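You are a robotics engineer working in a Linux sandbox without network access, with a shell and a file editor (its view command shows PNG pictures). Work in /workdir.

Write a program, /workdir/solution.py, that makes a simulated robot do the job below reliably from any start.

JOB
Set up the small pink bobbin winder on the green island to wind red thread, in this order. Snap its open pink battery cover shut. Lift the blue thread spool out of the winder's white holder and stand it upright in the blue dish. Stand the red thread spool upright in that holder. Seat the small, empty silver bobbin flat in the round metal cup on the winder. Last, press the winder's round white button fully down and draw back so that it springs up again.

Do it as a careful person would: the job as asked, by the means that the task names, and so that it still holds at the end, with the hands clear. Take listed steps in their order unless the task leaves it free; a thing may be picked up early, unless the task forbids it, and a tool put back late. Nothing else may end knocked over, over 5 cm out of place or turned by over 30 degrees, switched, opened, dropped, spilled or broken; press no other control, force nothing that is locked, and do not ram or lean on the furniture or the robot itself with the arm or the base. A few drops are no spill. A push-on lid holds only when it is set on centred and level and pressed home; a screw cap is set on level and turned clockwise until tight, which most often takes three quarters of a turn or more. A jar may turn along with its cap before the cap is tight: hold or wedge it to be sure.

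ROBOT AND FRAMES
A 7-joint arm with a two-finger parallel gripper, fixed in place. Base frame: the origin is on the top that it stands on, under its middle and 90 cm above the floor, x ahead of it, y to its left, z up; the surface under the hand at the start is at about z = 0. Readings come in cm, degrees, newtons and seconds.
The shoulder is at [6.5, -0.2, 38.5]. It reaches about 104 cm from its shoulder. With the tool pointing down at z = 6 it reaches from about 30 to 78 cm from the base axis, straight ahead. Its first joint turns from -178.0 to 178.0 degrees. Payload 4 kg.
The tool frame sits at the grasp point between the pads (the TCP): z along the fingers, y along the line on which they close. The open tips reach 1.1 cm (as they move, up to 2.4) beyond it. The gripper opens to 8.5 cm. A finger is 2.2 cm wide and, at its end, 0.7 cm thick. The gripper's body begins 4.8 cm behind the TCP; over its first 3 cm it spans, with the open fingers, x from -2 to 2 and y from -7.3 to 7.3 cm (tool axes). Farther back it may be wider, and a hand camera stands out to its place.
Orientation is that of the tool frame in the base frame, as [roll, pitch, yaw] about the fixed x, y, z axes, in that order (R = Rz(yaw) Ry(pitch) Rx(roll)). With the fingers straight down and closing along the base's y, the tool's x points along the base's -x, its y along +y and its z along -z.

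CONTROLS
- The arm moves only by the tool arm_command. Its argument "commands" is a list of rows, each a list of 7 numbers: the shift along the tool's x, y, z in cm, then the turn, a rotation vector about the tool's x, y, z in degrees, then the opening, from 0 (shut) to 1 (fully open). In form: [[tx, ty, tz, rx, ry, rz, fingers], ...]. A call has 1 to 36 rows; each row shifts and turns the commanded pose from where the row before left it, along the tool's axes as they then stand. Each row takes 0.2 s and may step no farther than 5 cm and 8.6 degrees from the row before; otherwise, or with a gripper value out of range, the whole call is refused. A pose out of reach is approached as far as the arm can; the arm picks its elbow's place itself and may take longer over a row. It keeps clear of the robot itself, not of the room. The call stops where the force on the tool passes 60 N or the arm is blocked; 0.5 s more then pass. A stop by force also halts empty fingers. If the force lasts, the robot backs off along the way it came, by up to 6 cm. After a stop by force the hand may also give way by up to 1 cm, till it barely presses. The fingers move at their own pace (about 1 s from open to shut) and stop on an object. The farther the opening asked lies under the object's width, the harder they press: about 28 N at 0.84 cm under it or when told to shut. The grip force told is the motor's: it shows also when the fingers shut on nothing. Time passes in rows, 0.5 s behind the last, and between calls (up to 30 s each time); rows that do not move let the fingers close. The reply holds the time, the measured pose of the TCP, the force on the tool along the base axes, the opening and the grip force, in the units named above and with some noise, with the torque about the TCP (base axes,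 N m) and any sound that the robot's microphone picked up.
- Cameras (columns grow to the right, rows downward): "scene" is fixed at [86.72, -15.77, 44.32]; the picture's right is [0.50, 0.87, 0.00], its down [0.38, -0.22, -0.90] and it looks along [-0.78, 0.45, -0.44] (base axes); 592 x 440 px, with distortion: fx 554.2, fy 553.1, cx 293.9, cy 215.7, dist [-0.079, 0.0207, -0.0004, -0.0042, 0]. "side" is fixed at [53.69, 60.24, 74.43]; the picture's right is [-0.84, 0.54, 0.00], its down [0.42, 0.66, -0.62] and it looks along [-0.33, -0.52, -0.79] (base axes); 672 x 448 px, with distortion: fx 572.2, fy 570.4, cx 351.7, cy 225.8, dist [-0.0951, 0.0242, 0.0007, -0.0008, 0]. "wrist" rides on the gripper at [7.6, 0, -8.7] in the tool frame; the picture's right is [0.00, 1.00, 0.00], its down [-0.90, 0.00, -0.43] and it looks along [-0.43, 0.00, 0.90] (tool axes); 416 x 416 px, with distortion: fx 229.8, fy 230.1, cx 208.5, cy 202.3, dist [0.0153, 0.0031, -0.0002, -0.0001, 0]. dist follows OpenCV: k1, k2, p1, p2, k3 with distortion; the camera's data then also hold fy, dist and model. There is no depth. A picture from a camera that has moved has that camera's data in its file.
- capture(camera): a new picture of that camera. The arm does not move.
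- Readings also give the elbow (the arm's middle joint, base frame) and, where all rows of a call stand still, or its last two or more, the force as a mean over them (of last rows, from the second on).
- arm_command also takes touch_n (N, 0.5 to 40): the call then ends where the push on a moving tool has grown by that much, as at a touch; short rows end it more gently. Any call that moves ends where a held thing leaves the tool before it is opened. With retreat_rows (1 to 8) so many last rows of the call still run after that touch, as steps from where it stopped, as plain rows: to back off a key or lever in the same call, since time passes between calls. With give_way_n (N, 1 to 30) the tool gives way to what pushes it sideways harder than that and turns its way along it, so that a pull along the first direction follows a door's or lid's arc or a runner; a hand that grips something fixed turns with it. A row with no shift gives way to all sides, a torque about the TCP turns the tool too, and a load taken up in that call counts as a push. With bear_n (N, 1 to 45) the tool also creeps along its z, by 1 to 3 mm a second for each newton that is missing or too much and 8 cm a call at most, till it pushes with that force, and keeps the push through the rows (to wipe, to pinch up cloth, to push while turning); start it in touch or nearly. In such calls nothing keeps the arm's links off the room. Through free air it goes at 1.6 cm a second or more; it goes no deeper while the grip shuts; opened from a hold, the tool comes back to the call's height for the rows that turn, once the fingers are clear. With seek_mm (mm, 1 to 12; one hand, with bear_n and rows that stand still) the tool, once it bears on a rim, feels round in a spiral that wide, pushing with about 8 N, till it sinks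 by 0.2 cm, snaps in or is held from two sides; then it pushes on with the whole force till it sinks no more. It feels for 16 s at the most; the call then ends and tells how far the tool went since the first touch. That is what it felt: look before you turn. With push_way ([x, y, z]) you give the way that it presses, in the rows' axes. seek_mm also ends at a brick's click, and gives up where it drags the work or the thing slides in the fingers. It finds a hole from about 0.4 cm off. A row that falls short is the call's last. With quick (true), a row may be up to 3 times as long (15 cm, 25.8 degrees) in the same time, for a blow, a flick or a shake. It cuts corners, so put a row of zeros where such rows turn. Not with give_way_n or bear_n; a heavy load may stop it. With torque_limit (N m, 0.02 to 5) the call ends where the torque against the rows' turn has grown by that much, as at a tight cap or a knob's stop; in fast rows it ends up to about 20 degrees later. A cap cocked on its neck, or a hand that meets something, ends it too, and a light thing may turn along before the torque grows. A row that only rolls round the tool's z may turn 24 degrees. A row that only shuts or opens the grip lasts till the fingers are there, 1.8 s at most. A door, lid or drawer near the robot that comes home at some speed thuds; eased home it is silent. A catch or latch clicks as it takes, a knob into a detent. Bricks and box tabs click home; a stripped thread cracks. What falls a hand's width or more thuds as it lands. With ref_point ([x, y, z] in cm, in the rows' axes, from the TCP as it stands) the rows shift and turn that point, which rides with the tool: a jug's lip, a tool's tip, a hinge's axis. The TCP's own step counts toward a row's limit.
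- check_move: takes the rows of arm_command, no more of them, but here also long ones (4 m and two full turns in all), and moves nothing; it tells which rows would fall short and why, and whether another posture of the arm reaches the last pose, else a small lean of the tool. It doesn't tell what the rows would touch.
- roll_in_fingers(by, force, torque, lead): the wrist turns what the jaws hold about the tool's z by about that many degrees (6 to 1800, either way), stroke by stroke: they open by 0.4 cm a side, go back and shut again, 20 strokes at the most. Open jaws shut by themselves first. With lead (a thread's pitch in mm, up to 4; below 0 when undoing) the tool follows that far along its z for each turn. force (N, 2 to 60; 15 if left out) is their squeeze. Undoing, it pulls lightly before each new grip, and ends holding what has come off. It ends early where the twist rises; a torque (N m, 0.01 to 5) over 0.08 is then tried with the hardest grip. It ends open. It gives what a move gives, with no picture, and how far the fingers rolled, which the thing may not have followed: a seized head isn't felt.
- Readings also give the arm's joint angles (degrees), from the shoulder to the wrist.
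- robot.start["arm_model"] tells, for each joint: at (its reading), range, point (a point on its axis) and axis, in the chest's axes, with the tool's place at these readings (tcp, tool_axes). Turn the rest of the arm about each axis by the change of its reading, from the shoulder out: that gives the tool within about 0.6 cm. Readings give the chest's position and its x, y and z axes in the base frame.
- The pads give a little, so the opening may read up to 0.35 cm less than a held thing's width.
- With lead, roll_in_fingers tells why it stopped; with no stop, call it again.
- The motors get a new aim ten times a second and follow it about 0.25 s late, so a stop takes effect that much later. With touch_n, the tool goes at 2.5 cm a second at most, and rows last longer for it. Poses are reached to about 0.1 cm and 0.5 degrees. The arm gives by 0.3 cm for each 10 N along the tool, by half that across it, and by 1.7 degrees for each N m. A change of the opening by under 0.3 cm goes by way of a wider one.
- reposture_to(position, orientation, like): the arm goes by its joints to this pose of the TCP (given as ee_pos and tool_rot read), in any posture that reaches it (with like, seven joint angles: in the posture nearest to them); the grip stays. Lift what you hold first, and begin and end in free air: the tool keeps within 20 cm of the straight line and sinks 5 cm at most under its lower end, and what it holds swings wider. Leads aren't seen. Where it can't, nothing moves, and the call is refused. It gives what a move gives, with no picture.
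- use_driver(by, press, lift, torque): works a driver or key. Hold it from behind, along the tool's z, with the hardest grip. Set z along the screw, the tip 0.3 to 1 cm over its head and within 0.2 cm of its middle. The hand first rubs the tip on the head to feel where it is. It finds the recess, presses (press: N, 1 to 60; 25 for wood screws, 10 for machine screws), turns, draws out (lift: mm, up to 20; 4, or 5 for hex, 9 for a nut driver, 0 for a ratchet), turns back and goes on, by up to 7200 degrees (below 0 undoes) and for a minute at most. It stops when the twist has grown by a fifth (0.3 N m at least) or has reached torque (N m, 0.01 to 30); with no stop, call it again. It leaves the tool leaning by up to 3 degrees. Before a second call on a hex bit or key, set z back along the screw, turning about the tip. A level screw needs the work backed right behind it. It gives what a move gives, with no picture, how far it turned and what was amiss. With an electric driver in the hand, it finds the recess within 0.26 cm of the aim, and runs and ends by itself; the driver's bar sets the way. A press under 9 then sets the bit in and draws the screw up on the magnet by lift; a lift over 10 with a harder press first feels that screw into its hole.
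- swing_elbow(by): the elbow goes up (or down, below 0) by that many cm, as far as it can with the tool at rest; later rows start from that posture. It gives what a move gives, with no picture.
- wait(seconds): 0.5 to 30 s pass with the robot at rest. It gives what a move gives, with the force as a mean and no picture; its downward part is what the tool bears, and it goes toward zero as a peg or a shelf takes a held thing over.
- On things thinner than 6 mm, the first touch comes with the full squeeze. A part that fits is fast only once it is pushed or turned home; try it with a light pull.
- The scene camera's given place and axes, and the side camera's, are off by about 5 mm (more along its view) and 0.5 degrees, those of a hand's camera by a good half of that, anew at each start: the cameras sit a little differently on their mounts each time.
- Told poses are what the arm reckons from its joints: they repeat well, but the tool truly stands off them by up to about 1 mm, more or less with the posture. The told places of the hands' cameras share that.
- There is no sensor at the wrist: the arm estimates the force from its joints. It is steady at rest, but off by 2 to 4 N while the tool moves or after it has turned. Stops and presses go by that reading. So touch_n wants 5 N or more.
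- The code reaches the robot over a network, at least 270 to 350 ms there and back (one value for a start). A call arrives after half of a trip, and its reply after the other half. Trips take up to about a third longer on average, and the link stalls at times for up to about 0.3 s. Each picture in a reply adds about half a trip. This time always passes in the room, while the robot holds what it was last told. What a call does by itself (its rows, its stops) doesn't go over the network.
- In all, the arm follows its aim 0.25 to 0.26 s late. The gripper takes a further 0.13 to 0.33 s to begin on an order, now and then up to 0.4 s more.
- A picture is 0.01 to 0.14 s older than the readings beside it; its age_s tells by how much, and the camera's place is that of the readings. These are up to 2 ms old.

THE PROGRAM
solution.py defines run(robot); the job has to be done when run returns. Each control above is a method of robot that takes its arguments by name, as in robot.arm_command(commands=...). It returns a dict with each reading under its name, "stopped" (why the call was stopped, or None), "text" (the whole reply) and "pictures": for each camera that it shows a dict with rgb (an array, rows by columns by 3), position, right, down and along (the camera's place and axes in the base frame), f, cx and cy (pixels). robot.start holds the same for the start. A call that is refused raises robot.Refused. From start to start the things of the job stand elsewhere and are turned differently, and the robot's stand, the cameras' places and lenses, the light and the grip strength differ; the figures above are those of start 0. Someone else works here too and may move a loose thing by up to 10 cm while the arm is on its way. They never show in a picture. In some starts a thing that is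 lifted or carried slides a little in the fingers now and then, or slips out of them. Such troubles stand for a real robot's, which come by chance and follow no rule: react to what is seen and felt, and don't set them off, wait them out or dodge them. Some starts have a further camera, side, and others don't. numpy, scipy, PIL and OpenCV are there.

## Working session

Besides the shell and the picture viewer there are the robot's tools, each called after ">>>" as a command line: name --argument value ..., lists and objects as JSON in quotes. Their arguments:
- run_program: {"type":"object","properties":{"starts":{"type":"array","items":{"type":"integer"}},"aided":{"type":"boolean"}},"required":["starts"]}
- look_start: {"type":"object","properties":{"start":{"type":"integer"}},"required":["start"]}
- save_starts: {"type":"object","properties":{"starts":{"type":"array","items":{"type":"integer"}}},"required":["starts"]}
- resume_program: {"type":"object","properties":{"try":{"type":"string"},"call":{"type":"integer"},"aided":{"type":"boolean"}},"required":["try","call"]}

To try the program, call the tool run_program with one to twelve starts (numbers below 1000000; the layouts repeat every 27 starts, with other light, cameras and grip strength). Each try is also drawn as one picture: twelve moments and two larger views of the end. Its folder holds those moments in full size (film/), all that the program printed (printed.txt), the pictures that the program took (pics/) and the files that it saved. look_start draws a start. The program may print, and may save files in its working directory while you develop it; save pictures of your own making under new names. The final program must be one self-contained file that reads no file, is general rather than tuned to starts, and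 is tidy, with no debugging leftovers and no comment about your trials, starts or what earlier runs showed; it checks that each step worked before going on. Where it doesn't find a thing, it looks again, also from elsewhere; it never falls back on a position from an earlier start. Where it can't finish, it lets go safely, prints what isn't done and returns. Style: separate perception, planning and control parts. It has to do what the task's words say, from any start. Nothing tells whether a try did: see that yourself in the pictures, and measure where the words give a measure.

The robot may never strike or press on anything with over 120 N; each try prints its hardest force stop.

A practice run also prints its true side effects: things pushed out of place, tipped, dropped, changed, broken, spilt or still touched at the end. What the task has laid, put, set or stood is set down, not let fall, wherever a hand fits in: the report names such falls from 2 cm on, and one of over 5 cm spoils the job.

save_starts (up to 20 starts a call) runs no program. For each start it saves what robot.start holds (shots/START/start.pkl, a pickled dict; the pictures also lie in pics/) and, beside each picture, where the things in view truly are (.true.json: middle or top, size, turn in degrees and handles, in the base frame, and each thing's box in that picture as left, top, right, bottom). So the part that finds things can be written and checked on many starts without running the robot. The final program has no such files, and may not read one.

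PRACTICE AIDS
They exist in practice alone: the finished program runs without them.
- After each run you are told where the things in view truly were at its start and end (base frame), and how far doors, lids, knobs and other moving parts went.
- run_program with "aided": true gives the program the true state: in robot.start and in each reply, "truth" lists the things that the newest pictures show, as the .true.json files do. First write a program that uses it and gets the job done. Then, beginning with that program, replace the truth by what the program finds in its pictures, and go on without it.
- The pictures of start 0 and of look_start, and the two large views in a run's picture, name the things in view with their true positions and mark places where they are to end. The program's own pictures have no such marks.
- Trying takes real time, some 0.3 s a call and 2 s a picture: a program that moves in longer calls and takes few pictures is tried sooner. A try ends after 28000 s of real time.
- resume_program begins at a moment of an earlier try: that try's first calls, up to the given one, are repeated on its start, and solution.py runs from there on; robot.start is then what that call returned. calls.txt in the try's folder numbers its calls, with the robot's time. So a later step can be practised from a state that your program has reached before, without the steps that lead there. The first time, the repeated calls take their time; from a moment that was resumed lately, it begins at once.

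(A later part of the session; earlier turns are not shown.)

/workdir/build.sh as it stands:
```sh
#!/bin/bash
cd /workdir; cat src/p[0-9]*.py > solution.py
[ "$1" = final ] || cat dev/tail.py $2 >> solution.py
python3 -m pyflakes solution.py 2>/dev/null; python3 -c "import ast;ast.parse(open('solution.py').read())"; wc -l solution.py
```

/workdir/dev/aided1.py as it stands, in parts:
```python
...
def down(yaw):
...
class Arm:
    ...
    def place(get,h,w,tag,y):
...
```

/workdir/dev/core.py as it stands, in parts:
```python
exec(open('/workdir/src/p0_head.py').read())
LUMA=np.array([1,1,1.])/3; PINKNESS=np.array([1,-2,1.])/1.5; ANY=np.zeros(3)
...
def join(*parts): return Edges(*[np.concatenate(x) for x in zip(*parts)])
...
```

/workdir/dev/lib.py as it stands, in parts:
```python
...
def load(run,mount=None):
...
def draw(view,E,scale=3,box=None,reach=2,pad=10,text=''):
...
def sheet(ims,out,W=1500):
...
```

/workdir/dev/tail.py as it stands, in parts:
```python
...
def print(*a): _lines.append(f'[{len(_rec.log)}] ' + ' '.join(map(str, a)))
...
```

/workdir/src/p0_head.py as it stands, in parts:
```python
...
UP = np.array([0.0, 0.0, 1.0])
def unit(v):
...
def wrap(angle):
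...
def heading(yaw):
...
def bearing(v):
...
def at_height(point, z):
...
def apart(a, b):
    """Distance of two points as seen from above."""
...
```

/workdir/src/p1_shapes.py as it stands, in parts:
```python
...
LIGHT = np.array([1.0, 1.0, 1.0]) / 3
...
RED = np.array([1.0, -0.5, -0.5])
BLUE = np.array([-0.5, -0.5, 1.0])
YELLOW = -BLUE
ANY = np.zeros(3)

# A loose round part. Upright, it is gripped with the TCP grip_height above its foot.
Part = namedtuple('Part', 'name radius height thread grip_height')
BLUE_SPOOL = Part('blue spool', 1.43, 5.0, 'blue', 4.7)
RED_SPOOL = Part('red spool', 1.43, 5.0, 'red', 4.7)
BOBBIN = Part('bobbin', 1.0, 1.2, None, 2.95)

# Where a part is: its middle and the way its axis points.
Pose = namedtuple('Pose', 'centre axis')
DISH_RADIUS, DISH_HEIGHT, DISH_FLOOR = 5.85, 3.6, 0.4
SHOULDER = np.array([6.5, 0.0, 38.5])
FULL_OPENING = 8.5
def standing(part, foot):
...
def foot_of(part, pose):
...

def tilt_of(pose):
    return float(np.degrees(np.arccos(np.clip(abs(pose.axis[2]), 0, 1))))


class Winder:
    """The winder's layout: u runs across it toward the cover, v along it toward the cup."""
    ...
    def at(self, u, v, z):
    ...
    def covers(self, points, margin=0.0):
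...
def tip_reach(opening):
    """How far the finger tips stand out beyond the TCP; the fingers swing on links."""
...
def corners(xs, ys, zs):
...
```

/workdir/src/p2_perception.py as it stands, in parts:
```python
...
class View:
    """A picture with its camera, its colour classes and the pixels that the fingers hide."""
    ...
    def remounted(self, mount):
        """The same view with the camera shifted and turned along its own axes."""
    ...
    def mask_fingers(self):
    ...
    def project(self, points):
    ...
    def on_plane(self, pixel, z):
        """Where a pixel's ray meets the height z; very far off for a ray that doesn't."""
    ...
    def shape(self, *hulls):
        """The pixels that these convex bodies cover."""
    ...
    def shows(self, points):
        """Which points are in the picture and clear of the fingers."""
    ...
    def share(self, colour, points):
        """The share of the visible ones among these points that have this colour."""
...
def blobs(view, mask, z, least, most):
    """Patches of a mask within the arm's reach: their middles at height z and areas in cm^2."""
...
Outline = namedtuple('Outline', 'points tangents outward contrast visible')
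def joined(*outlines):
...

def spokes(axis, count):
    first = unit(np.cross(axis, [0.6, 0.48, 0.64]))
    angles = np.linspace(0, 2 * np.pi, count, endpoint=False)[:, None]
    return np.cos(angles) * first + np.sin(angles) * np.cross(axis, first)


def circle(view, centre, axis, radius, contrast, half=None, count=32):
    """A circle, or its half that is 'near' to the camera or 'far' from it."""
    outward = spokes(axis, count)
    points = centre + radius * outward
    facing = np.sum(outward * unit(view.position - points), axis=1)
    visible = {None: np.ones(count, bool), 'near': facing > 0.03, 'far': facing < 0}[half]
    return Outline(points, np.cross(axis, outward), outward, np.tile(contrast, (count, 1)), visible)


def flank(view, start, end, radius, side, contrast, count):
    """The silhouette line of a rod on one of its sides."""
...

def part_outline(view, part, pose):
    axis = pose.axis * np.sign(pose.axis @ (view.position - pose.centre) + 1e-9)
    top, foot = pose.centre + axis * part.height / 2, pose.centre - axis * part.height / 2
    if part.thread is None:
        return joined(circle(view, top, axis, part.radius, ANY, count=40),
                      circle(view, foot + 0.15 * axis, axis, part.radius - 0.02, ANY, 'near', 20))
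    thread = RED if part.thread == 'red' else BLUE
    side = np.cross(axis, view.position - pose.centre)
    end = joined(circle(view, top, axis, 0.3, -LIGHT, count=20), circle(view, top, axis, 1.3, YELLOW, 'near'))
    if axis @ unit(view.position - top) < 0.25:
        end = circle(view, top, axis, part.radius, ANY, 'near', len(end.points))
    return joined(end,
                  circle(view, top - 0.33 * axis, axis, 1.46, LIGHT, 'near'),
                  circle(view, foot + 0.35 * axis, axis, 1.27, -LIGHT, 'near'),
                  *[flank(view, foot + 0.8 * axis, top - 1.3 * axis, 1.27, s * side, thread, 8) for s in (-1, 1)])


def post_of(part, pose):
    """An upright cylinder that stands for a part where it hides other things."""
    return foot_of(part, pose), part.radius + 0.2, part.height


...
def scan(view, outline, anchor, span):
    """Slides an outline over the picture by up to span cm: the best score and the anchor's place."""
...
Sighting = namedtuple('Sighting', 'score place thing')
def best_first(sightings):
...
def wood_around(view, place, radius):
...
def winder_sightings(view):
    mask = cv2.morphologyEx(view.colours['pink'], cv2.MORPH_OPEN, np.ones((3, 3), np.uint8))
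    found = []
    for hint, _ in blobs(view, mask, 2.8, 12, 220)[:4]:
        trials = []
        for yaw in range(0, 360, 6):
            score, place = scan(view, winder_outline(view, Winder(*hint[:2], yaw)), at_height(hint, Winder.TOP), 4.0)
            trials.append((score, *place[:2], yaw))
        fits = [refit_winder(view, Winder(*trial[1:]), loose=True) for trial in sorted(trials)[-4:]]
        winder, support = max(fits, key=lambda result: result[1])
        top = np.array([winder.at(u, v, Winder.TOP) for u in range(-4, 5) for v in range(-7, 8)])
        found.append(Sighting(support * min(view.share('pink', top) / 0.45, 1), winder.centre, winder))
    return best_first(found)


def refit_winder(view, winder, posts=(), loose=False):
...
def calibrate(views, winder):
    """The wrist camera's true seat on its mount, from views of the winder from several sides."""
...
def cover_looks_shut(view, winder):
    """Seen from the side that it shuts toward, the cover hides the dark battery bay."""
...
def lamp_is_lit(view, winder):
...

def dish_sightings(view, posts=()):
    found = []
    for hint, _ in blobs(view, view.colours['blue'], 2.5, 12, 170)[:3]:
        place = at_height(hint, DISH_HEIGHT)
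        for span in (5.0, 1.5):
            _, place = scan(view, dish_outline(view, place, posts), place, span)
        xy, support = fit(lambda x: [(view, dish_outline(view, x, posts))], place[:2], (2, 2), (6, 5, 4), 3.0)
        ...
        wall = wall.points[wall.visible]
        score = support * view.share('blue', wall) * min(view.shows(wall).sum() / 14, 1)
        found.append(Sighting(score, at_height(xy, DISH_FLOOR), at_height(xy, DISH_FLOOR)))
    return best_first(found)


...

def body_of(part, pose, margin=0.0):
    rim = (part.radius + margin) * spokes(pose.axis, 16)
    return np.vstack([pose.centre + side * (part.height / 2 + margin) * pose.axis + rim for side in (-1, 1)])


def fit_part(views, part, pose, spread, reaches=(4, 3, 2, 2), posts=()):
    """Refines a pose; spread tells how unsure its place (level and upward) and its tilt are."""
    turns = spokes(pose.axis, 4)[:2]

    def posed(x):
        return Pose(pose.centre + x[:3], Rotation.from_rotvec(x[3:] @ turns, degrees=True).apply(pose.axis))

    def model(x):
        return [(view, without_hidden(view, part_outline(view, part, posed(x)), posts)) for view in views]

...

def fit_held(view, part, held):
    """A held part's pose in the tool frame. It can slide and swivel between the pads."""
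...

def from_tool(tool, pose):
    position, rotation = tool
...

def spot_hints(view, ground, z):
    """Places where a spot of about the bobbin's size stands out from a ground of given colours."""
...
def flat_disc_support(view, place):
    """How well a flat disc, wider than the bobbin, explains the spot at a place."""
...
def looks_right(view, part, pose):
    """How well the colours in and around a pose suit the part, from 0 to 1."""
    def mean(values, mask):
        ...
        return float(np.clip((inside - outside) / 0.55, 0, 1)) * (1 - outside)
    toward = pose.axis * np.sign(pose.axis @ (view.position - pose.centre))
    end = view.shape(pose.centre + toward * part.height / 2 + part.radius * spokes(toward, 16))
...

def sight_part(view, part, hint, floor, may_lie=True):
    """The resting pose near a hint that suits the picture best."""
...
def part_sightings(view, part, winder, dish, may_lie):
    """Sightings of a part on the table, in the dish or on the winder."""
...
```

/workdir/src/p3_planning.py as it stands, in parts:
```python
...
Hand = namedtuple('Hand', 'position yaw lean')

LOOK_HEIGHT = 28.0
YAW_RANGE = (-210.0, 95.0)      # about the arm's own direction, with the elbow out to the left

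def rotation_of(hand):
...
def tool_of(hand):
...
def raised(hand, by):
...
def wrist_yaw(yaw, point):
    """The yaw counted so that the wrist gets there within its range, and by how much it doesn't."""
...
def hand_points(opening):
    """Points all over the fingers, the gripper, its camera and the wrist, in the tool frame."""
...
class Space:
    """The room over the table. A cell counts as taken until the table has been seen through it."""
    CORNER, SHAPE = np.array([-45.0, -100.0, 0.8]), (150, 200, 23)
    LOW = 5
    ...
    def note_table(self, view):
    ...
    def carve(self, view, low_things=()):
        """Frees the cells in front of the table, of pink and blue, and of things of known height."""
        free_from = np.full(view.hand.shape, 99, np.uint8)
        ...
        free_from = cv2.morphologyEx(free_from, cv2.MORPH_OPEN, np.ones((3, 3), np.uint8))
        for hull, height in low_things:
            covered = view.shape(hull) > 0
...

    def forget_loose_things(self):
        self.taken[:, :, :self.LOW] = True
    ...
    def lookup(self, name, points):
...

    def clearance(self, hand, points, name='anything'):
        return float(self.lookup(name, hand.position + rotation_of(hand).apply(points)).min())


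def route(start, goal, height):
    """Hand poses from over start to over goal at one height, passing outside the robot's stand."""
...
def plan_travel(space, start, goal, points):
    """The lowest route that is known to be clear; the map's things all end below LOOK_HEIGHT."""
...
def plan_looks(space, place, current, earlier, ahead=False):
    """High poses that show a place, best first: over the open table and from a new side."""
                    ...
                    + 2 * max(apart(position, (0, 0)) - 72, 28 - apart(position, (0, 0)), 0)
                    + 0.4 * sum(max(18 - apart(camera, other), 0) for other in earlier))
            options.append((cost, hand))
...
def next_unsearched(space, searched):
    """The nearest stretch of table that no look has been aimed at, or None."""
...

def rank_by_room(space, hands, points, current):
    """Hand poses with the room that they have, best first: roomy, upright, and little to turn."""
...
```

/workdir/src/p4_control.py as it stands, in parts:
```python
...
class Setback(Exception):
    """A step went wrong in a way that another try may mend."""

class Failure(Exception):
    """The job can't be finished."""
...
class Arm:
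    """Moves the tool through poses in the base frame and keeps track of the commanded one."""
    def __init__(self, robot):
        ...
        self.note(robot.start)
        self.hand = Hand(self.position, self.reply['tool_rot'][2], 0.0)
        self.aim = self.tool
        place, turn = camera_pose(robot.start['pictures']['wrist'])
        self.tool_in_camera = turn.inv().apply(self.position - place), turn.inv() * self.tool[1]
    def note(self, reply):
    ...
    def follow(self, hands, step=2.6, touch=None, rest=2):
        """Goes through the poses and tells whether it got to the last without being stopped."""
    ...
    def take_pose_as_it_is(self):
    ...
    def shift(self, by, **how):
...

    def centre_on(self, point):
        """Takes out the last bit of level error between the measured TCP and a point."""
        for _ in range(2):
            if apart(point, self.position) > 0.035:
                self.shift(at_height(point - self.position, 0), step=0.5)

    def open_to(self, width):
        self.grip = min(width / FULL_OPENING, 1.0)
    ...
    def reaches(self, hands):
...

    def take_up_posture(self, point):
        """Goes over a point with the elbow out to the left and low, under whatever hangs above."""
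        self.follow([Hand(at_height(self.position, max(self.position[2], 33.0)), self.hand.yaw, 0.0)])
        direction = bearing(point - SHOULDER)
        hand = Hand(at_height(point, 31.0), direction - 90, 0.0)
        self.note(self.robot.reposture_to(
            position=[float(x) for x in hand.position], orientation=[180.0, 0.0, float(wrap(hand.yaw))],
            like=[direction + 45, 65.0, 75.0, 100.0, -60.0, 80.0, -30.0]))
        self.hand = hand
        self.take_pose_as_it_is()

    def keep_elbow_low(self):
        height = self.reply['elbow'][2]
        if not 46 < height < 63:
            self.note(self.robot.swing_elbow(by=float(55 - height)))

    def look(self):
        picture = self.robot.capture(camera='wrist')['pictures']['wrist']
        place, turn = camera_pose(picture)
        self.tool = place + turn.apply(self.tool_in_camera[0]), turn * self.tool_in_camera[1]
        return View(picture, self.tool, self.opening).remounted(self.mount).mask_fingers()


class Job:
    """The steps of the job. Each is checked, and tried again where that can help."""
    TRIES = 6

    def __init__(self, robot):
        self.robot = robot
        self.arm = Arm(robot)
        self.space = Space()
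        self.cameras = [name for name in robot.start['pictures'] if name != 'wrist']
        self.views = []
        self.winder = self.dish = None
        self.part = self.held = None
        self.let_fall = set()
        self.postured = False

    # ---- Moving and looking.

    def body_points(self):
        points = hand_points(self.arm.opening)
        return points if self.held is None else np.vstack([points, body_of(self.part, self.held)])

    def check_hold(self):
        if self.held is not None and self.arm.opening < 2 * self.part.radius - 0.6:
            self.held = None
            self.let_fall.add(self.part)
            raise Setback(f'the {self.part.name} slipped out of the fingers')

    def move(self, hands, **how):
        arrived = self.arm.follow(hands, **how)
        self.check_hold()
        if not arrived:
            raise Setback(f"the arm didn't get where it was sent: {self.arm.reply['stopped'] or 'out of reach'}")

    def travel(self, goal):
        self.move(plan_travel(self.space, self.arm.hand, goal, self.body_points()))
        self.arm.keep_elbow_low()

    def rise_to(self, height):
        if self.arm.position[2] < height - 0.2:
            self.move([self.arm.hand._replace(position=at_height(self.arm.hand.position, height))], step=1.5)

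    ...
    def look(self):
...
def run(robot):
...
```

```bash
cd /workdir; cat runs/009_start2/notes.txt; cat > dev/calls.py <<'E'
import pickle,sys,numpy as np
start,log=pickle.load(open(f'/workdir/runs/{sys.argv[1]}/rec.pkl','rb'))
a,b=(int(x) for x in sys.argv[2:4]) if len(sys.argv)>2 else (0,len(log))
for i,(n,kw,r) in list(enumerate(log,1))[max(a-1,0):b]:
    if isinstance(r,str): print(i,n,'REFUSED',r[:150]); continue
    if n=='capture': print(i,'cap',kw['camera']); continue
    if n=='check_move':
        if 'every row' not in r['text']: print(i,'check',r['text'][:200])
        continue
    print(i,n[:3],len(kw.get('commands',[])),'T' if 'touch_n' in kw else '',r['t'],r['ee_pos'],[round(x) for x in r['tool_rot'][1:]],'o',r['opening'],'F',round(np.linalg.norm(r['wrist_force'])),'e',round(r['elbow'][2]),'j7',round(r['joint angles'][6]),(r['stopped'] or '')[:50],r.get('heard') or '')
E
python3 dev/calls.py 009_start2
```

```text
[56] dish [(1.0, array([0.04, 0.18, 0.  ]))]
[58] dish [(1.0, array([0.03, 0.02, 0.  ]))]
[60] blue stopped [39.35 23.1   0.42]
[63] Sighting(score=0.6333793103448276, place=array([39.42482804, 23.13414223,  2.89990971]), thing=Pose(centre=array([39.42482804, 23.13414223,  2.89990971]), axis=array([ 5.24871383e-05, -6.81518242e-05,  9.99999996e-01])))
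[91] Traceback (most recent call last):
  File "solution.py", line 1291, in run
    try: _run(_rec)
         ~~~~^^^^^^
  File "solution.py", line 1270, in run
    step()
    ~~~~^^
  File "solution.py", line 1234, in red_spool_to_holder
    self.put_on_winder(RED_SPOOL, lambda: self.winder.holder, Winder.HOLDER_RIM)
    ~~~~~~~~~~~~~~~~~~^^^^^^^^^^^^^^^^^^^^^^^^^^^^^^^^^^^^^^^^^^^^^^^^^^^^^^^^^^
  File "solution.py", line 1221, in put_on_winder
    self.pick_up(part)
    ~~~~~~~~~~~~^^^^^^
  File "solution.py", line 1182, in pick_up
    self.grip(part, pose, hand)
    ~~~~~~~~~^^^^^^^^^^^^^^^^^^
  File "solution.py", line 1170, in grip
    raise Setback(f"the {part.name} isn't between the fingers")
<run_path>.Setback: the red spool isn't between the fingers

1 cap scene
2 cap side
3 arm 4  11.5 [40.69, 38.9, 32.98] [0, 180] o 8.53 F 1 e 74 j7 128  
4 rep 0  20.9 [42.97, -3.6, 31.0] [0, -96] o 8.53 F 3 e 68 j7 -38  
6 arm 9  24.0 [41.11, -13.27, 28.0] [0, -100] o 8.53 F 5 e 68 j7 -27  
7 swi 0  25.9 [41.11, -13.28, 27.99] [0, -100] o 8.53 F 5 e 56 j7 -12  
8 cap wrist
9 arm 12  33.2 [46.26, -3.37, 14.47] [0, -175] o 8.53 F 1 e 41 j7 -99  
10 cap wrist
11 arm 24  39.4 [40.33, -3.37, 14.5] [0, -4] o 8.53 F 5 e 53 j7 77  
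12 cap wrist
13 arm 14  43.6 [43.26, -0.65, 14.47] [0, -89] o 8.53 F 3 e 47 j7 -15  
14 cap wrist
15 arm 14  48.6 [43.2, -4.78, 14.47] [0, -89] o 8.53 F 4 e 48 j7 -9  
16 cap wrist
17 arm 1  51.4 [43.21, -4.77, 14.48] [0, -89] o 0.0 F 4 e 48 j7 -9  
18 arm 8 T 54.8 [43.18, -4.8, 9.68] [0, -90] o 0.0 F 2 e 44 j7 -8  
19 arm 15  58.6 [45.79, -4.77, 8.2] [0, -89] o 0.0 F 2 e 43 j7 -12  
20 arm 2  59.9 [46.11, -6.41, 9.0] [0, -90] o 0.0 F 2 e 44 j7 -10  
21 arm 24 T 64.5 [46.11, -6.43, 7.83] [0, -89] o 0.0 F 1 e 43 j7 -10 stopped in row 18: the force on the tool changed b click
22 arm 7  66.7 [46.12, -6.43, 14.45] [0, -89] o 0.0 F 2 e 48 j7 -12  
23 arm 1  69.2 [46.11, -6.44, 14.42] [0, -89] o 8.53 F 2 e 48 j7 -12  
24 arm 4  70.9 [48.63, -4.93, 14.42] [0, -89] o 8.53 F 1 e 47 j7 -17  
25 cap wrist
26 cap scene
27 cap side
29 arm 20  78.1 [39.08, 18.7, 27.94] [0, -80] o 8.53 F 4 e 54 j7 -41  
30 cap wrist
32 arm 17  83.4 [43.03, 24.21, 27.94] [0, 20] o 8.53 F 2 e 62 j7 39  
33 cap wrist
35 arm 17  88.8 [37.22, 26.38, 27.96] [0, 120] o 8.53 F 4 e 72 j7 120  
36 swi 0  91.1 [37.22, 26.36, 27.94] [0, 120] o 8.53 F 3 e 56 j7 143  
37 cap wrist
39 arm 36  100.3 [29.98, 19.75, 27.97] [0, -152] o 8.53 F 6 e 55 j7 -114  
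40 arm 4  102.0 [29.85, 19.48, 27.98] [0, -160] o 8.53 F 7 e 55 j7 -121  
41 cap wrist
43 arm 21  108.1 [41.24, -7.99, 13.74] [0, -90] o 8.53 F 4 e 64 j7 -14  
44 swi 0  109.9 [41.25, -7.95, 13.74] [0, -90] o 8.53 F 5 e 56 j7 -6  
45 arm 1  111.6 [41.24, -7.97, 13.73] [0, -90] o 5.13 F 5 e 56 j7 -6  
46 cap wrist
47 arm 1  113.4 [41.24, -7.97, 13.73] [0, -90] o 5.13 F 4 e 56 j7 -6  
48 arm 8 T 116.9 [41.18, -7.96, 8.2] [0, -90] o 5.13 F 2 e 52 j7 -2  
49 cap wrist
50 arm 3  118.9 [41.27, -7.89, 8.2] [0, -90] o 5.13 F 2 e 52 j7 -2  
51 arm 3  120.4 [41.27, -7.89, 8.2] [0, -90] o 5.13 F 2 e 52 j7 -2  
52 arm 1  122.2 [41.27, -7.89, 8.21] [0, -90] o 2.87 F 2 e 52 j7 -2  
53 arm 6  124.3 [41.21, -7.94, 13.39] [0, -90] o 2.87 F 4 e 55 j7 -6  
54 arm 33  131.7 [39.1, 22.81, 13.31] [0, 60] o 2.87 F 3 e 66 j7 79  
55 swi 0  133.7 [39.23, 22.85, 13.37] [0, 60] o 2.87 F 1 e 56 j7 90  
56 cap wrist
57 arm 8 T 137.5 [39.22, 23.15, 9.04] [0, 60] o 2.87 F 4 e 53 j7 92  
58 cap wrist
59 arm 7 T 140.8 [39.26, 23.21, 6.03] [0, 60] o 2.87 F 2 e 51 j7 93  
60 arm 19 T 143.9 [39.33, 23.19, 5.02] [0, 60] o 2.87 F 2 e 50 j7 94 stopped in row 12: the force on the tool changed b 
61 arm 1  145.4 [39.34, 23.2, 5.01] [0, 60] o 4.35 F 2 e 50 j7 94  
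62 arm 9  148.0 [39.28, 23.16, 14.44] [0, 60] o 4.35 F 2 e 57 j7 89  
63 cap wrist
64 cap scene
65 cap side
66 arm 12  153.2 [39.24, 23.04, 27.95] [0, 60] o 4.35 F 3 e 64 j7 80  
67 arm 1  154.8 [39.24, 23.04, 27.93] [0, 60] o 8.53 F 3 e 64 j7 80  
69 arm 11  158.3 [35.99, 7.88, 27.88] [0, 60] o 8.53 F 3 e 70 j7 102  
70 swi 0  160.4 [36.0, 7.86, 27.87] [0, 60] o 8.53 F 4 e 56 j7 122  
71 cap wrist
72 cap scene
73 cap side
75 arm 20  167.4 [35.97, 0.94, 27.85] [0, -60] o 8.53 F 2 e 55 j7 18  
76 cap wrist
78 arm 17  172.7 [37.03, 7.31, 27.85] [0, 40] o 8.53 F 3 e 65 j7 91  
79 swi 0  174.6 [37.04, 7.3, 27.85] [0, 40] o 8.53 F 3 e 55 j7 104  
80 cap wrist
82 arm 30  182.4 [30.18, 3.35, 27.83] [0, -160] o 8.53 F 4 e 54 j7 -78  
83 cap wrist
85 arm 28  189.9 [33.9, 4.79, 12.53] [0, -15] o 8.53 F 3 e 66 j7 54  
86 swi 0  191.9 [33.88, 4.8, 12.52] [0, -15] o 8.53 F 2 e 55 j7 61  
87 arm 1  193.6 [33.88, 4.79, 12.52] [0, -15] o 5.13 F 2 e 55 j7 61  
88 cap wrist
89 arm 1  195.2 [33.94, 4.68, 12.53] [0, -15] o 5.13 F 3 e 55 j7 61  
90 arm 11 T 199.7 [33.92, 4.69, 4.5] [0, -15] o 5.13 F 3 e 47 j7 68  
91 cap wrist
```

```bash
cd /workdir; python3 dev/mont.py dev/a.png 4 0.9 $(ls runs/009_start2/pics/*wrist*.png | tail -8); ls runs/009_start2/pics/*wrist*.png | tail -8; tail -5 runs/009_start2/calls.txt
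```

```text
runs/009_start2/pics/075_wrist.png
runs/009_start2/pics/081_wrist.png
runs/009_start2/pics/091_wrist.png
runs/009_start2/pics/096_wrist.png
runs/009_start2/pics/101_wrist.png
runs/009_start2/pics/105_wrist.png
runs/009_start2/pics/111_wrist.png
runs/009_start2/pics/114_wrist.png
87 193.6 s arm_command
88 193.9 s capture
89 195.2 s arm_command
90 199.7 s arm_command
91 200.1 s capture
```

View /workdir/dev/a.png

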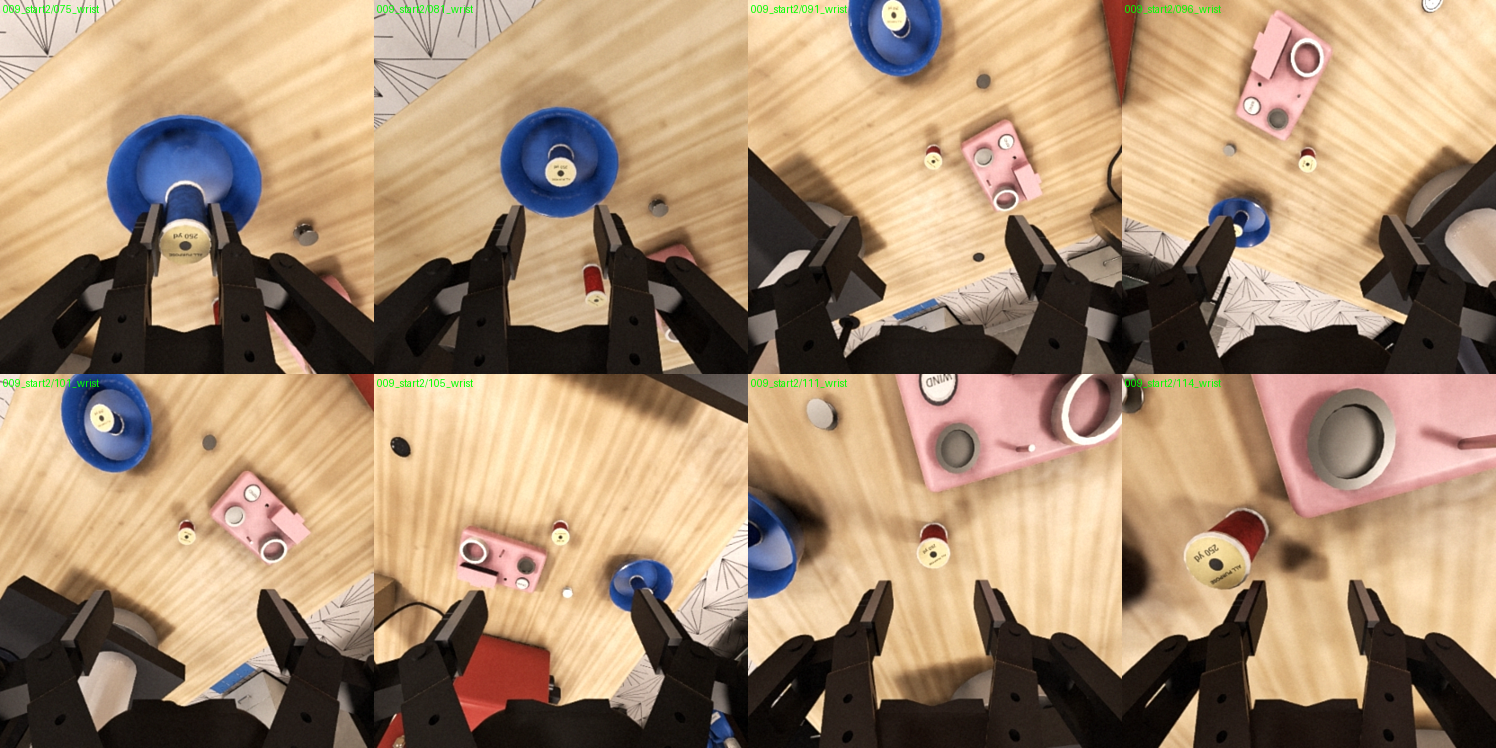

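```bash
cd /workdir/dev; cat > replay.py <<'E'
from lib import *
import lib, traceback
class Done(BaseException): pass
class Fake:
    class Refused(Exception): pass
    def __init__(s,run,strict=True):
        s.start,s.log=pickle.load(open(f'/workdir/runs/{run}/rec.pkl','rb')); s.i=0
    def __getattr__(s,name):
        def call(**kw):
            if s.i>=len(s.log): raise Done('end of log')
            n,k,r=s.log[s.i]
            if n!=name: raise Done(f'diverged at {s.i+1}: {name} vs {n}')
            s.i+=1
            if isinstance(r,str): raise s.Refused(r)
            return r
        return call
def replay(run):
    f=Fake(run); lib.FAKE=f
    try: lib.run(f)
    except Done as e: print(e)
    except Exception: traceback.print_exc()
    return f
def rec_views(run):
    """views by call number, calibrated from the first four winder views"""
    start,log=pickle.load(open(f'/workdir/runs/{run}/rec.pkl','rb'))
    class R: pass
    r=R(); r.start=start; A=Arm(r); V={}
    for i,(n,kw,rep) in enumerate(log,1):
        if isinstance(rep,str) or n=='check_move': continue
        if n!='capture': A.note(rep); continue
        if kw['camera']!='wrist': V[i]=View(rep['pictures'][kw['camera']]); continue
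        r.capture=lambda camera,rep=rep:rep; V[i]=A.look()
    I=[i for i in V if V[i].tool]; k=next(j for j,i in enumerate(I) if V[i].tool[0][2]<16)
    W,m,s=calibrate([V[i] for i in I[k-1:k+3]],winder_sightings(V[I[k-1]])[0].thing)
    for i in I: V[i]=V[i].remounted(m).mask_fingers()
    return V,W
def hmap(space,c,span=30,marks=()):
    solid=np.logical_or.accumulate(space.taken[:,:,::-1],axis=2).sum(2)
    i,j=np.round(np.array(c[:2])-space.CORNER[:2]).astype(int); H=np.pad(solid,span,constant_values=23)[i:i+2*span+1,j:j+2*span+1]
    im=cv2.applyColorMap((H*11).astype(np.uint8),cv2.COLORMAP_JET)[::-1,::-1,::-1]; im=cv2.resize(im,None,fx=6,fy=6,interpolation=cv2.INTER_NEAREST)
    for p in [np.array(c),*marks]:
        d=(np.array(c[:2])-p[:2]+span+.5)*6; cv2.circle(im,(int(d[1]),int(d[0])),1,(255,255,255),-1)
    return im
E
cat > t11.py <<'E'
from replay import *
ims=[]; _r=lib.rank_by_room
def rr(space,hands,points,cur):
    R=_r(space,hands,points,cur); h=R[0][0]; print(lib.FAKE.i,'room',[(round(x.yaw),x.lean,round(r,1)) for x,r in R[:3]]); ims.append(hmap(space,h.position,marks=h.position+rotation_of(h).apply(points[::3]))); return R
lib.rank_by_room=rr
_p=lib.part_sightings
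def ps(*a):
    S=_p(*a); print(lib.FAKE.i,[(round(s.score,2),s.place.round(1)) for s in S[:2]]); return S
lib.part_sightings=ps
replay(sys.argv[1]); sheet(ims,'a.png')
E
python3 t11.py 009_start2 2>&1 | grep -v "^  "
```

```text
Traceback (most recent call last):
lib.Setback: the red spool isn't between the fingers
30 room [(-45, -0.0, -0.5), (-60, -0.0, -0.5), (-75, -0.0, -0.5)]
33 room [(-45, -0.0, -0.5), (-30, -0.0, -0.5), (-15, -0.0, -0.5)]
37 room [(60, -0.0, 0.9), (-30, -0.0, 0.5), (75, -0.0, 0.5)]
41 room [(60, -0.0, 1.5), (-30, -0.0, 0.5), (-105, -0.0, 0.5)]
dish [(1.0, array([0.04, 0.18, 0.  ]))]
dish [(1.0, array([0.03, 0.02, 0.  ]))]
blue stopped [39.35 23.1   0.42]
Sighting(score=0.6333793103448276, place=array([39.42482804, 23.13414223,  2.89990971]), thing=Pose(centre=array([39.42482804, 23.13414223,  2.89990971]), axis=array([ 5.24871383e-05, -6.81518242e-05,  9.99999996e-01])))
65 [(0.99, array([33.6,  3.9,  2.5]))]
65 [(0.81, array([33.8,  4.8,  2.5]))]
65 [(0.78, array([34.3,  4.7,  2.5]))]
65 [(0.15, array([64.9,  4.6,  2.5]))]
65 []
65 [(0.92, array([34.1,  4.5,  2.5]))]
65 []
65 [(1.0, array([34.1,  4.5,  2.5]))]
71 [(0.45, array([34. ,  4.7,  2.5]))]
73 [(0.98, array([33.6,  3.9,  2.5]))]
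73 [(0.84, array([33.8,  4.9,  2.5]))]
76 [(0.52, array([34. ,  4.9,  2.5])), (0.28, array([64.7,  2.7,  2.5]))]
76 room [(-45, 0.0, 0.5), (0, 0.0, 0.5), (45, 0.0, 0.5)]
80 room [(-30, 10.0, 2.5), (-15, 10.0, 2.5), (0, 10.0, 2.5)]
83 room [(-15, 0.0, 3.7), (-30, 0.0, 3.1), (-195, 0.0, 3.7)]
```

View /workdir/dev/a.png

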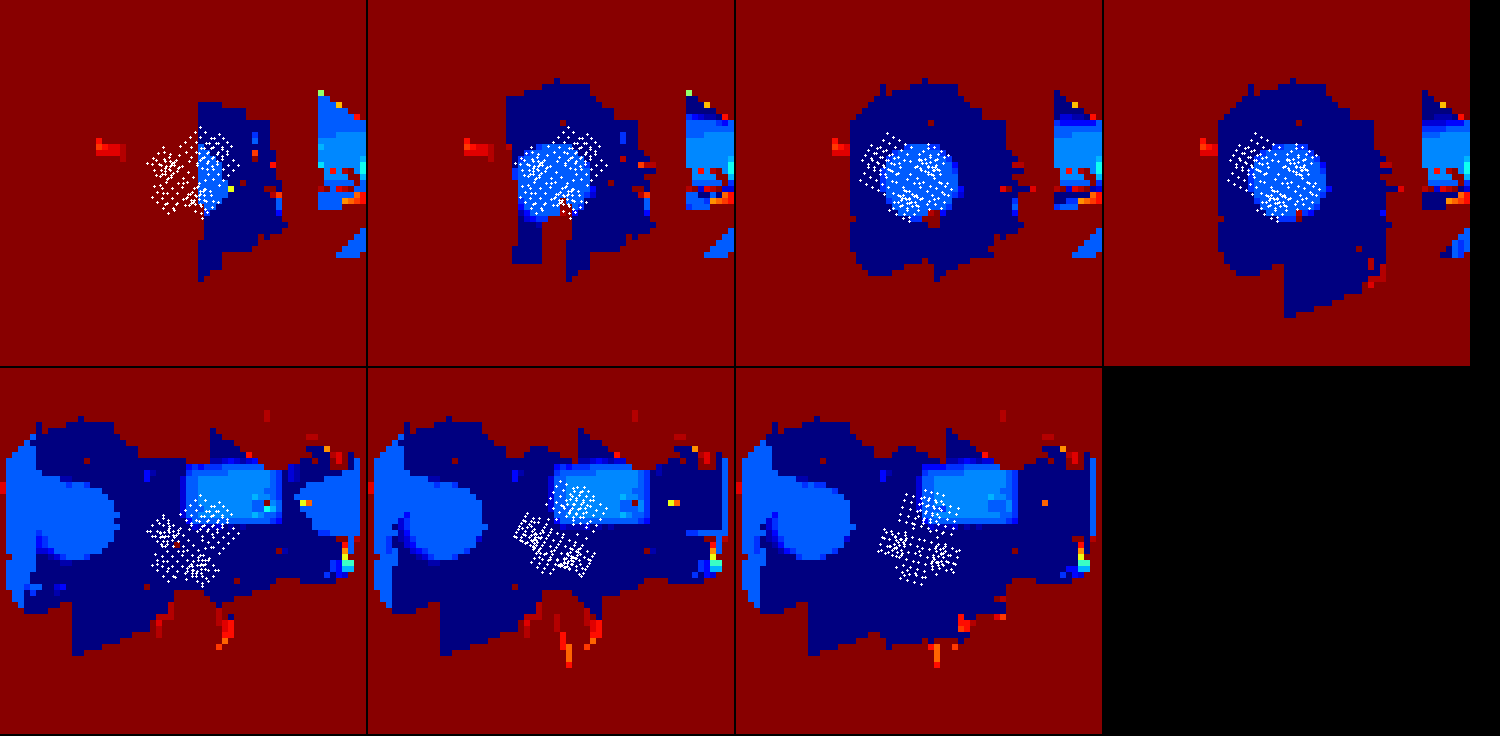

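```bash
cd /workdir/dev; cat > t12.py <<'E'
from replay import *
V,W=rec_views('009_start2'); ims=[]
for i in (8,30,71,76,80,83,88):
    v=V[i]
    for part in (RED_SPOOL,BOBBIN):
        S=part_sightings(v,part,W,None,False); print(i,part.name,[(round(float(s.score),2),round(looks_right(v,part,s.thing),2),s.place[:2].round(1).tolist()) for s in S[:3]])
        if S: ims.append(draw(v,part_outline(v,part,S[0].thing),7 if i!=88 else 5,pad=7,text=f'{i} {S[0].score:.2f}'))
sheet(ims,'a.png')
E
python3 t12.py
```

```text
8 red spool [(0.89, 1.0, [33.9, 4.8]), (0.07, 0.29, [69.8, 19.6])]
8 bobbin [(0.7, 0.95, [46.6, 10.8]), (0.4, 0.58, [61.4, -15.5]), (0.24, 0.43, [63.1, 0.3])]
30 red spool [(0.49, 0.62, [34.2, 4.8])]
30 bobbin [(0.94, 0.94, [46.7, 10.9]), (0.17, 0.37, [36.4, 8.7]), (0.17, 0.31, [8.0, 17.6])]
71 red spool [(0.45, 0.58, [34.0, 4.7])]
71 bobbin [(0.78, 0.96, [46.6, 10.9]), (0.48, 0.61, [61.7, -14.3]), (0.26, 0.43, [64.3, -2.7])]
76 red spool [(0.52, 0.67, [34.0, 4.9]), (0.28, 0.74, [64.7, 2.7])]
76 bobbin [(0.71, 0.93, [46.6, 10.9]), (0.66, 0.91, [30.6, -21.8]), (0.33, 0.5, [36.0, 0.9])]
80 red spool [(0.44, 0.57, [34.0, 4.7]), (0.0, 0.0, [64.4, 0.3])]
80 bobbin [(0.95, 0.95, [46.6, 10.9]), (0.18, 0.45, [13.6, 10.1]), (0.11, 0.27, [64.9, -2.5])]
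83 red spool [(0.39, 0.5, [34.2, 4.8])]
83 bobbin [(0.81, 0.98, [46.7, 10.9]), (0.45, 0.61, [61.5, -15.0]), (0.13, 0.34, [72.5, -22.1])]
88 red spool [(0.82, 0.95, [34.0, 4.8])]
88 bobbin [(0.73, 0.85, [46.6, 10.9]), (0.2, 0.5, [10.1, 17.5]), (0.09, 0.15, [8.4, 21.7])]
```

View /workdir/dev/a.png

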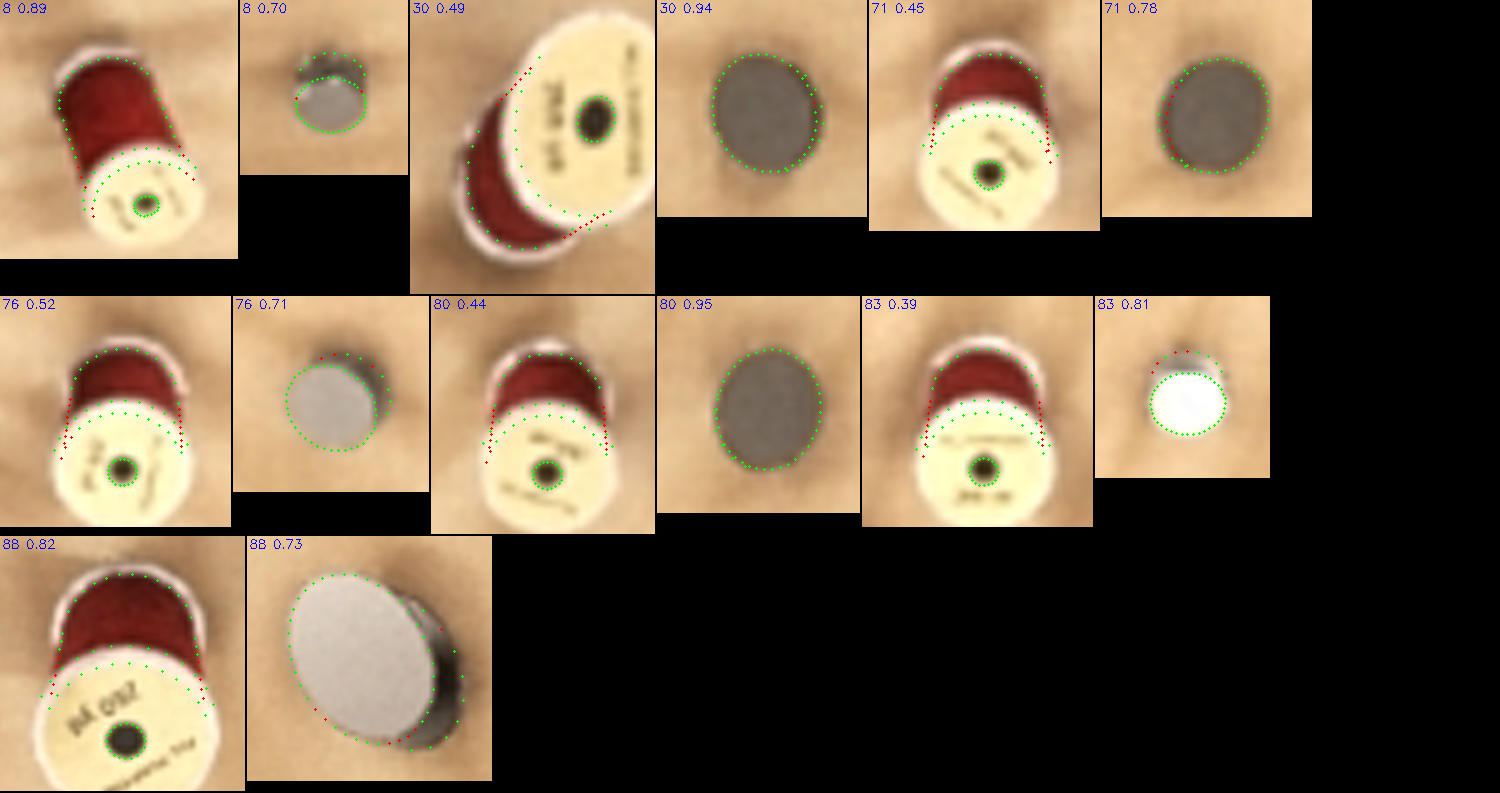

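```bash
cd /workdir; python3 - <<'E'
s=open('src/p1_shapes.py').read()
s=s.replace('''# A loose round part. Upright, it is gripped with the TCP grip_height above its foot.
Part = namedtuple('Part', 'name radius height thread grip_height')
BLUE_SPOOL = Part('blue spool', 1.43, 5.0, 'blue', 4.7)
RED_SPOOL = Part('red spool', 1.43, 5.0, 'red', 4.7)
BOBBIN = Part('bobbin', 1.0, 1.2, None, 2.95)
''','''# A loose round part. The pads pinch it so far up from its middle, and the tips reach past that
# point by bite. Turned up by topple degrees from lying, it comes to stand on its end.
Part = namedtuple('Part', 'name radius height thread pinch bite topple')
BLUE_SPOOL = Part('blue spool', 1.43, 5.0, 'blue', 1.0, 1.15, 90.0)
RED_SPOOL = BLUE_SPOOL._replace(name='red spool', thread='red')
BOBBIN = Part('bobbin', 1.0, 1.2, None, 0.3, 0.35, 65.0)
''')
s=s.replace('''def tilt_of(pose):''','''def body_of(part, pose, margin=0.0):
    """The corners of a convex body round a part."""
    rim = (part.radius + margin) * spokes(pose.axis, 16)
    return np.vstack([pose.centre + side * (part.height / 2 + margin) * pose.axis + rim for side in (-1, 1)])


def from_tool(tool, pose):
    position, rotation = tool
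    return Pose(position + rotation.apply(pose.centre), rotation.apply(pose.axis))


def tilt_of(pose):''')
open('src/p1_shapes.py','w').write(s)

h=open('src/p0_head.py').read()
h+='''def spokes(axis, count):
    """Evenly spread directions square to an axis."""
    first = unit(np.cross(axis, [0.6, 0.48, 0.64]))
    angles = np.linspace(0, 2 * np.pi, count, endpoint=False)[:, None]
    return np.cos(angles) * first + np.sin(angles) * np.cross(axis, first)


'''
open('src/p0_head.py','w').write(h)

s=open('src/p2_perception.py').read()
def cut(s,a,b): i=s.index(a); j=s.index(b,i+1); return s[:i]+s[j:]
s=cut(s,"def spokes","def circle"); s=cut(s,"def body_of","def fit_part"); s=cut(s,"def from_tool","def spot_hints")
s=s.replace('''    return Outline(points, np.cross(axis, outward), outward, np.tile(contrast, (count, 1)), visible)''',
'''    across = outward - axis if half == 'near' else outward
    return Outline(points, np.cross(axis, outward), across, np.tile(contrast, (count, 1)), visible)''')
a=s.index("def part_outline"); b=s.index("def post_of")
s=s[:a]+'''def axis_toward(view, pose):
    return pose.axis if pose.axis @ (view.position - pose.centre) >= 0 else -pose.axis


def part_outline(view, part, pose):
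    axis = axis_toward(view, pose)
    top, foot = pose.centre + axis * part.height / 2, pose.centre - axis * part.height / 2
    if part.thread is None:
        return joined(circle(view, top, axis, part.radius, ANY, count=40),
                      circle(view, foot + 0.15 * axis, axis, part.radius - 0.02, ANY, 'near', 20))
    thread = RED if part.thread == 'red' else BLUE
    facing = axis @ unit(view.position - top)
    label = joined(circle(view, top, axis, 0.3, -LIGHT, count=20), circle(view, top, axis, 1.3, YELLOW, 'near'))
    side = np.cross(axis, view.position - pose.centre)
    flanks = joined(*[flank(view, foot + 0.5 * axis, top - 0.6 * axis, 1.27, s * side, thread, 12) for s in (-1, 1)])
    clear_of_flange = ((top - flanks.points) @ axis) * np.sqrt(1 - facing ** 2) > 0.9 * facing
    return joined(label._replace(visible=label.visible & (facing > 0.3)),
                  flanks._replace(visible=clear_of_flange),
                  circle(view, top - 0.33 * axis, axis, 1.46, LIGHT, 'near'),
                  circle(view, foot + 0.35 * axis, axis, 1.27, -LIGHT, 'near'))


'''+s[b:]
a=s.index("    toward = pose.axis * np.sign"); b=s.index("def sight_part")
s=s[:a]+'''    axis = axis_toward(view, pose)
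    flange = view.shape(body_of(part._replace(height=0.3), Pose(pose.centre + (part.height / 2 - 0.15) * axis, axis)))
    thread = view.shape(body_of(part._replace(radius=1.2, height=part.height - 1.0), pose)) & ~flange & ~view.hand
    colour = view.colours[part.thread]
    return min(mean(colour, thread) / 0.6, 1.0) * (1 - mean(colour, flange) ** 2) * (1 - mean(view.colours['red'], around))


'''+s[b:]
a=s.index("def sight_part")
s=s[:a]+'''def follow_part(view, part, pose, span=1.8):
    """A sighting of a part that is turned as in pose, at its height and within span of its place."""
    _, centre = scan(view, part_outline(view, part, pose), pose.centre, span)
    pose, support = fit_part([view], part, pose._replace(centre=centre), (0.5, 0.01, 0.1), (2, 2))
    score = support * looks_right(view, part, pose)
    if part.thread is None and score > 0.2 and pose.centre[2] < 1.1:
        flat = flat_disc_support(view, view.on_plane(view.project(pose.centre), 0.3))
        score *= 1 - np.clip((flat - 0.5) / 0.25, 0, 0.9)
    return Sighting(float(score), pose.centre, pose)


def sight_part(view, part, hint, floor, may_lie, span=1.8):
    """The best sighting near a hint of a part that stands on a floor, or maybe lies on it."""
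    def resting(height, axis):
        return Pose(view.on_plane(view.project(hint), floor + height), axis)

    poses = [resting(part.height / 2, UP)]
    if may_lie:
        poses.append(max((resting(part.radius, heading(yaw)) for yaw in range(0, 180, 10)),
                         key=lambda pose: scan(view, part_outline(view, part, pose), pose.centre, span)[0]))
    return best_first([follow_part(view, part, pose, span) for pose in poses])[0]


def part_sightings(view, part, winder, dish, fallen):
    """Sightings of a part upright on the table or, if it has fallen, anywhere and anyhow."""
    if part.thread is None:
        hints = spot_hints(view, ('wood', 'pink', 'blue') if fallen else ('wood',), 0.8)
    else:
        colour = view.colours[part.thread]
        if dish is not None and part.thread == 'blue':
            colour = colour & ~view.shape(dish_body(dish))
        hints = [point for point, _ in blobs(view, colour, 2.2, 0.3, 16)[:5]]
    found = []
    for hint in hints:
        on_top = view.on_plane(view.project(hint), Winder.TOP + part.radius)
        if winder.covers(on_top):
            if fallen and (part.thread or min(apart(on_top, p) for p in (winder.button, winder.holder)) > 1.6):
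                found.append(sight_part(view, part, hint, Winder.TOP, True))
        elif dish is not None and apart(hint, dish) < DISH_RADIUS:
            if fallen:
                found.append(sight_part(view, part, hint, DISH_FLOOR, True))
        elif wood_around(view, hint, 3.0) > 0.3:
            found.append(sight_part(view, part, hint, 0.0, fallen))
    if fallen and dish is not None and part.thread == 'blue' and view.shows(dish).all():
        found.append(sight_part(view, part, dish + 2 * UP, DISH_FLOOR, True, 4.0))
    return best_first(found)


def crossing(origins, points):
    """The point nearest to the rays from origins through points, and how far it is off them."""
    squares = [np.eye(3) - np.outer(ray, ray) for ray in unit(np.array(points) - origins)]
    point = np.linalg.solve(np.sum(squares, axis=0) + 1e-6 * np.eye(3), sum(s @ o for s, o in zip(squares, origins)))
    return point, max(np.linalg.norm(s @ (point - o)) for s, o in zip(squares, origins))


def locate_part(views, part, place, span):
    """A part's pose, however it leans or lies, from views from different sides; and its support."""
    axes = [UP] + [np.cos(np.radians(tilt)) * UP + np.sin(np.radians(tilt)) * heading(yaw)
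                   for tilt, step, end in ((22, 45, 360), (45, 30, 360), (68, 24, 360), (90, 12, 180))
                   for yaw in range(0, end, step)]
    trials = []
    for axis in axes:
        scores, points = zip(*[scan(view, part_outline(view, part, Pose(place, axis)), place, span) for view in views])
        centre, off = crossing([view.position for view in views], points)
        trials.append((np.mean(scores) - 0.4 * off - max(0.4 - centre[2], 0), Pose(centre, axis)))
    trials.sort(key=lambda trial: -trial[0])
    fits = [fit_part(views, part, pose, (0.5, 0.5, 12.0), (3, 2, 2)) for _, pose in trials[:5]]
    pose, support = max(fits, key=lambda result: result[1])
    return pose._replace(axis=pose.axis if pose.axis[2] >= 0 else -pose.axis), support


'''
s=s.replace('''def dish_sightings(''','''def dish_body(centre):
    rim = at_height(centre, DISH_HEIGHT) + (DISH_RADIUS + 0.4) * spokes(UP, 24)
    return np.vstack([rim, at_height(centre, 0) + (DISH_RADIUS - 1.0) * spokes(UP, 24)])


def dish_sightings(''')
s=s.replace('''        found.append(Sighting(support * min(view.share('pink', top) / 0.45, 1), winder.centre, winder))''',
'''        score = support * min(view.share('pink', top) / 0.45, 1) * min(wood_around(view, winder.centre, 13) / 0.4, 1)
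        found.append(Sighting(score, winder.centre, winder))''')
s=s.replace('''min(view.shows(wall).sum() / 14, 1)
''','''min(view.shows(wall).sum() / 14, 1)
        score *= min(wood_around(view, xy, DISH_RADIUS + 2) / 0.3, 1)
''')
open('src/p2_perception.py','w').write(s)

s=open('src/p3_planning.py').read()
s=s.replace('''        for hull, height in low_things:''','''        _, patches, stats, _ = cv2.connectedComponentsWithStats((free_from > 6).astype(np.uint8) | view.hand)
        small = stats[:, cv2.CC_STAT_AREA] < (5.0 * view.matrix[0, 0] / view.position[2]) ** 2
        small[np.concatenate([patches[0], patches[-1], patches[:, 0], patches[:, -1]])] = False
        free_from[small[patches]] = 6
        for hull, height in low_things:''')
s=s.replace('"""Frees the cells in front of the table, of pink and blue, and of things of known height."""','"""Frees the cells in front of the table, and those above things that are known to be low."""')
s=s.replace("(150, 200, 23)","(150, 200, 22)")
s=s.replace('''    def clearance(self, hand, points, name='anything'):
        return float(self.lookup(name, hand.position + rotation_of(hand).apply(points)).min())
''','''    def clearance(self, hand, points, name='anything', above=-np.inf):
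        """The level room round those of the hand's points that are above a height."""
        points = hand.position + rotation_of(hand).apply(points)
        return float(self.lookup(name, points[points[:, 2] > above]).min())
''')
s=s.replace("+ 0.4 * sum(max(18 - apart(camera, other), 0) for other in earlier))","+ 0.5 * sum(max(22 - apart(camera, other), 0) for other in earlier))")
a=s.index("def rank_by_room")
s=s[:a]+'''Option = namedtuple('Option', 'hand cost')


def rank_by_room(space, options, points, current, above):
    """Options for the hand, best first, each with the room that it leaves."""
    ranked = []
    for hand, cost in options:
        wrist, beyond = wrist_yaw(hand.yaw, hand.position)
        hand = hand._replace(yaw=wrist)
        room, sure_room = [space.clearance(hand, points, name, above) for name in ('anything', 'standing')]
        cost += (beyond - 10 * min(sure_room, 1.5) - 2 * min(room, 2.5) - 0.5 * min(sure_room, 5.0)
                 + 0.004 * abs(wrist - current.yaw) + 0.01 * abs(wrist - bearing(hand.position - SHOULDER) + 80))
        ranked.append((cost, hand, sure_room))
    return [(hand, room) for _, hand, room in sorted(ranked, key=lambda entry: entry[0])]


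def grasp_at(part, pose, yaw, lean):
    """The hand that has a part between its pads, with the tips clear of what the part rests on."""
    hand = Hand(np.zeros(3), yaw, lean)
    way, tip = rotation_of(hand).apply(UP), tip_reach(2 * part.radius)
    lying = tilt_of(pose) > 60
    pinch = pose.centre + (part.pinch if part.thread or not lying else 0.0) * pose.axis
    tips = pinch + (max(part.bite, 0.7) if lying else part.bite) * way
    corner = tips[2] - 1.1 * abs(np.sin(np.radians(lean)))
    short = max(body_of(part, pose)[:, 2].min() + (0.3 if lying else 0.5) - corner, 0.0)
    return hand._replace(position=tips - (tip - short / way[2]) * way)


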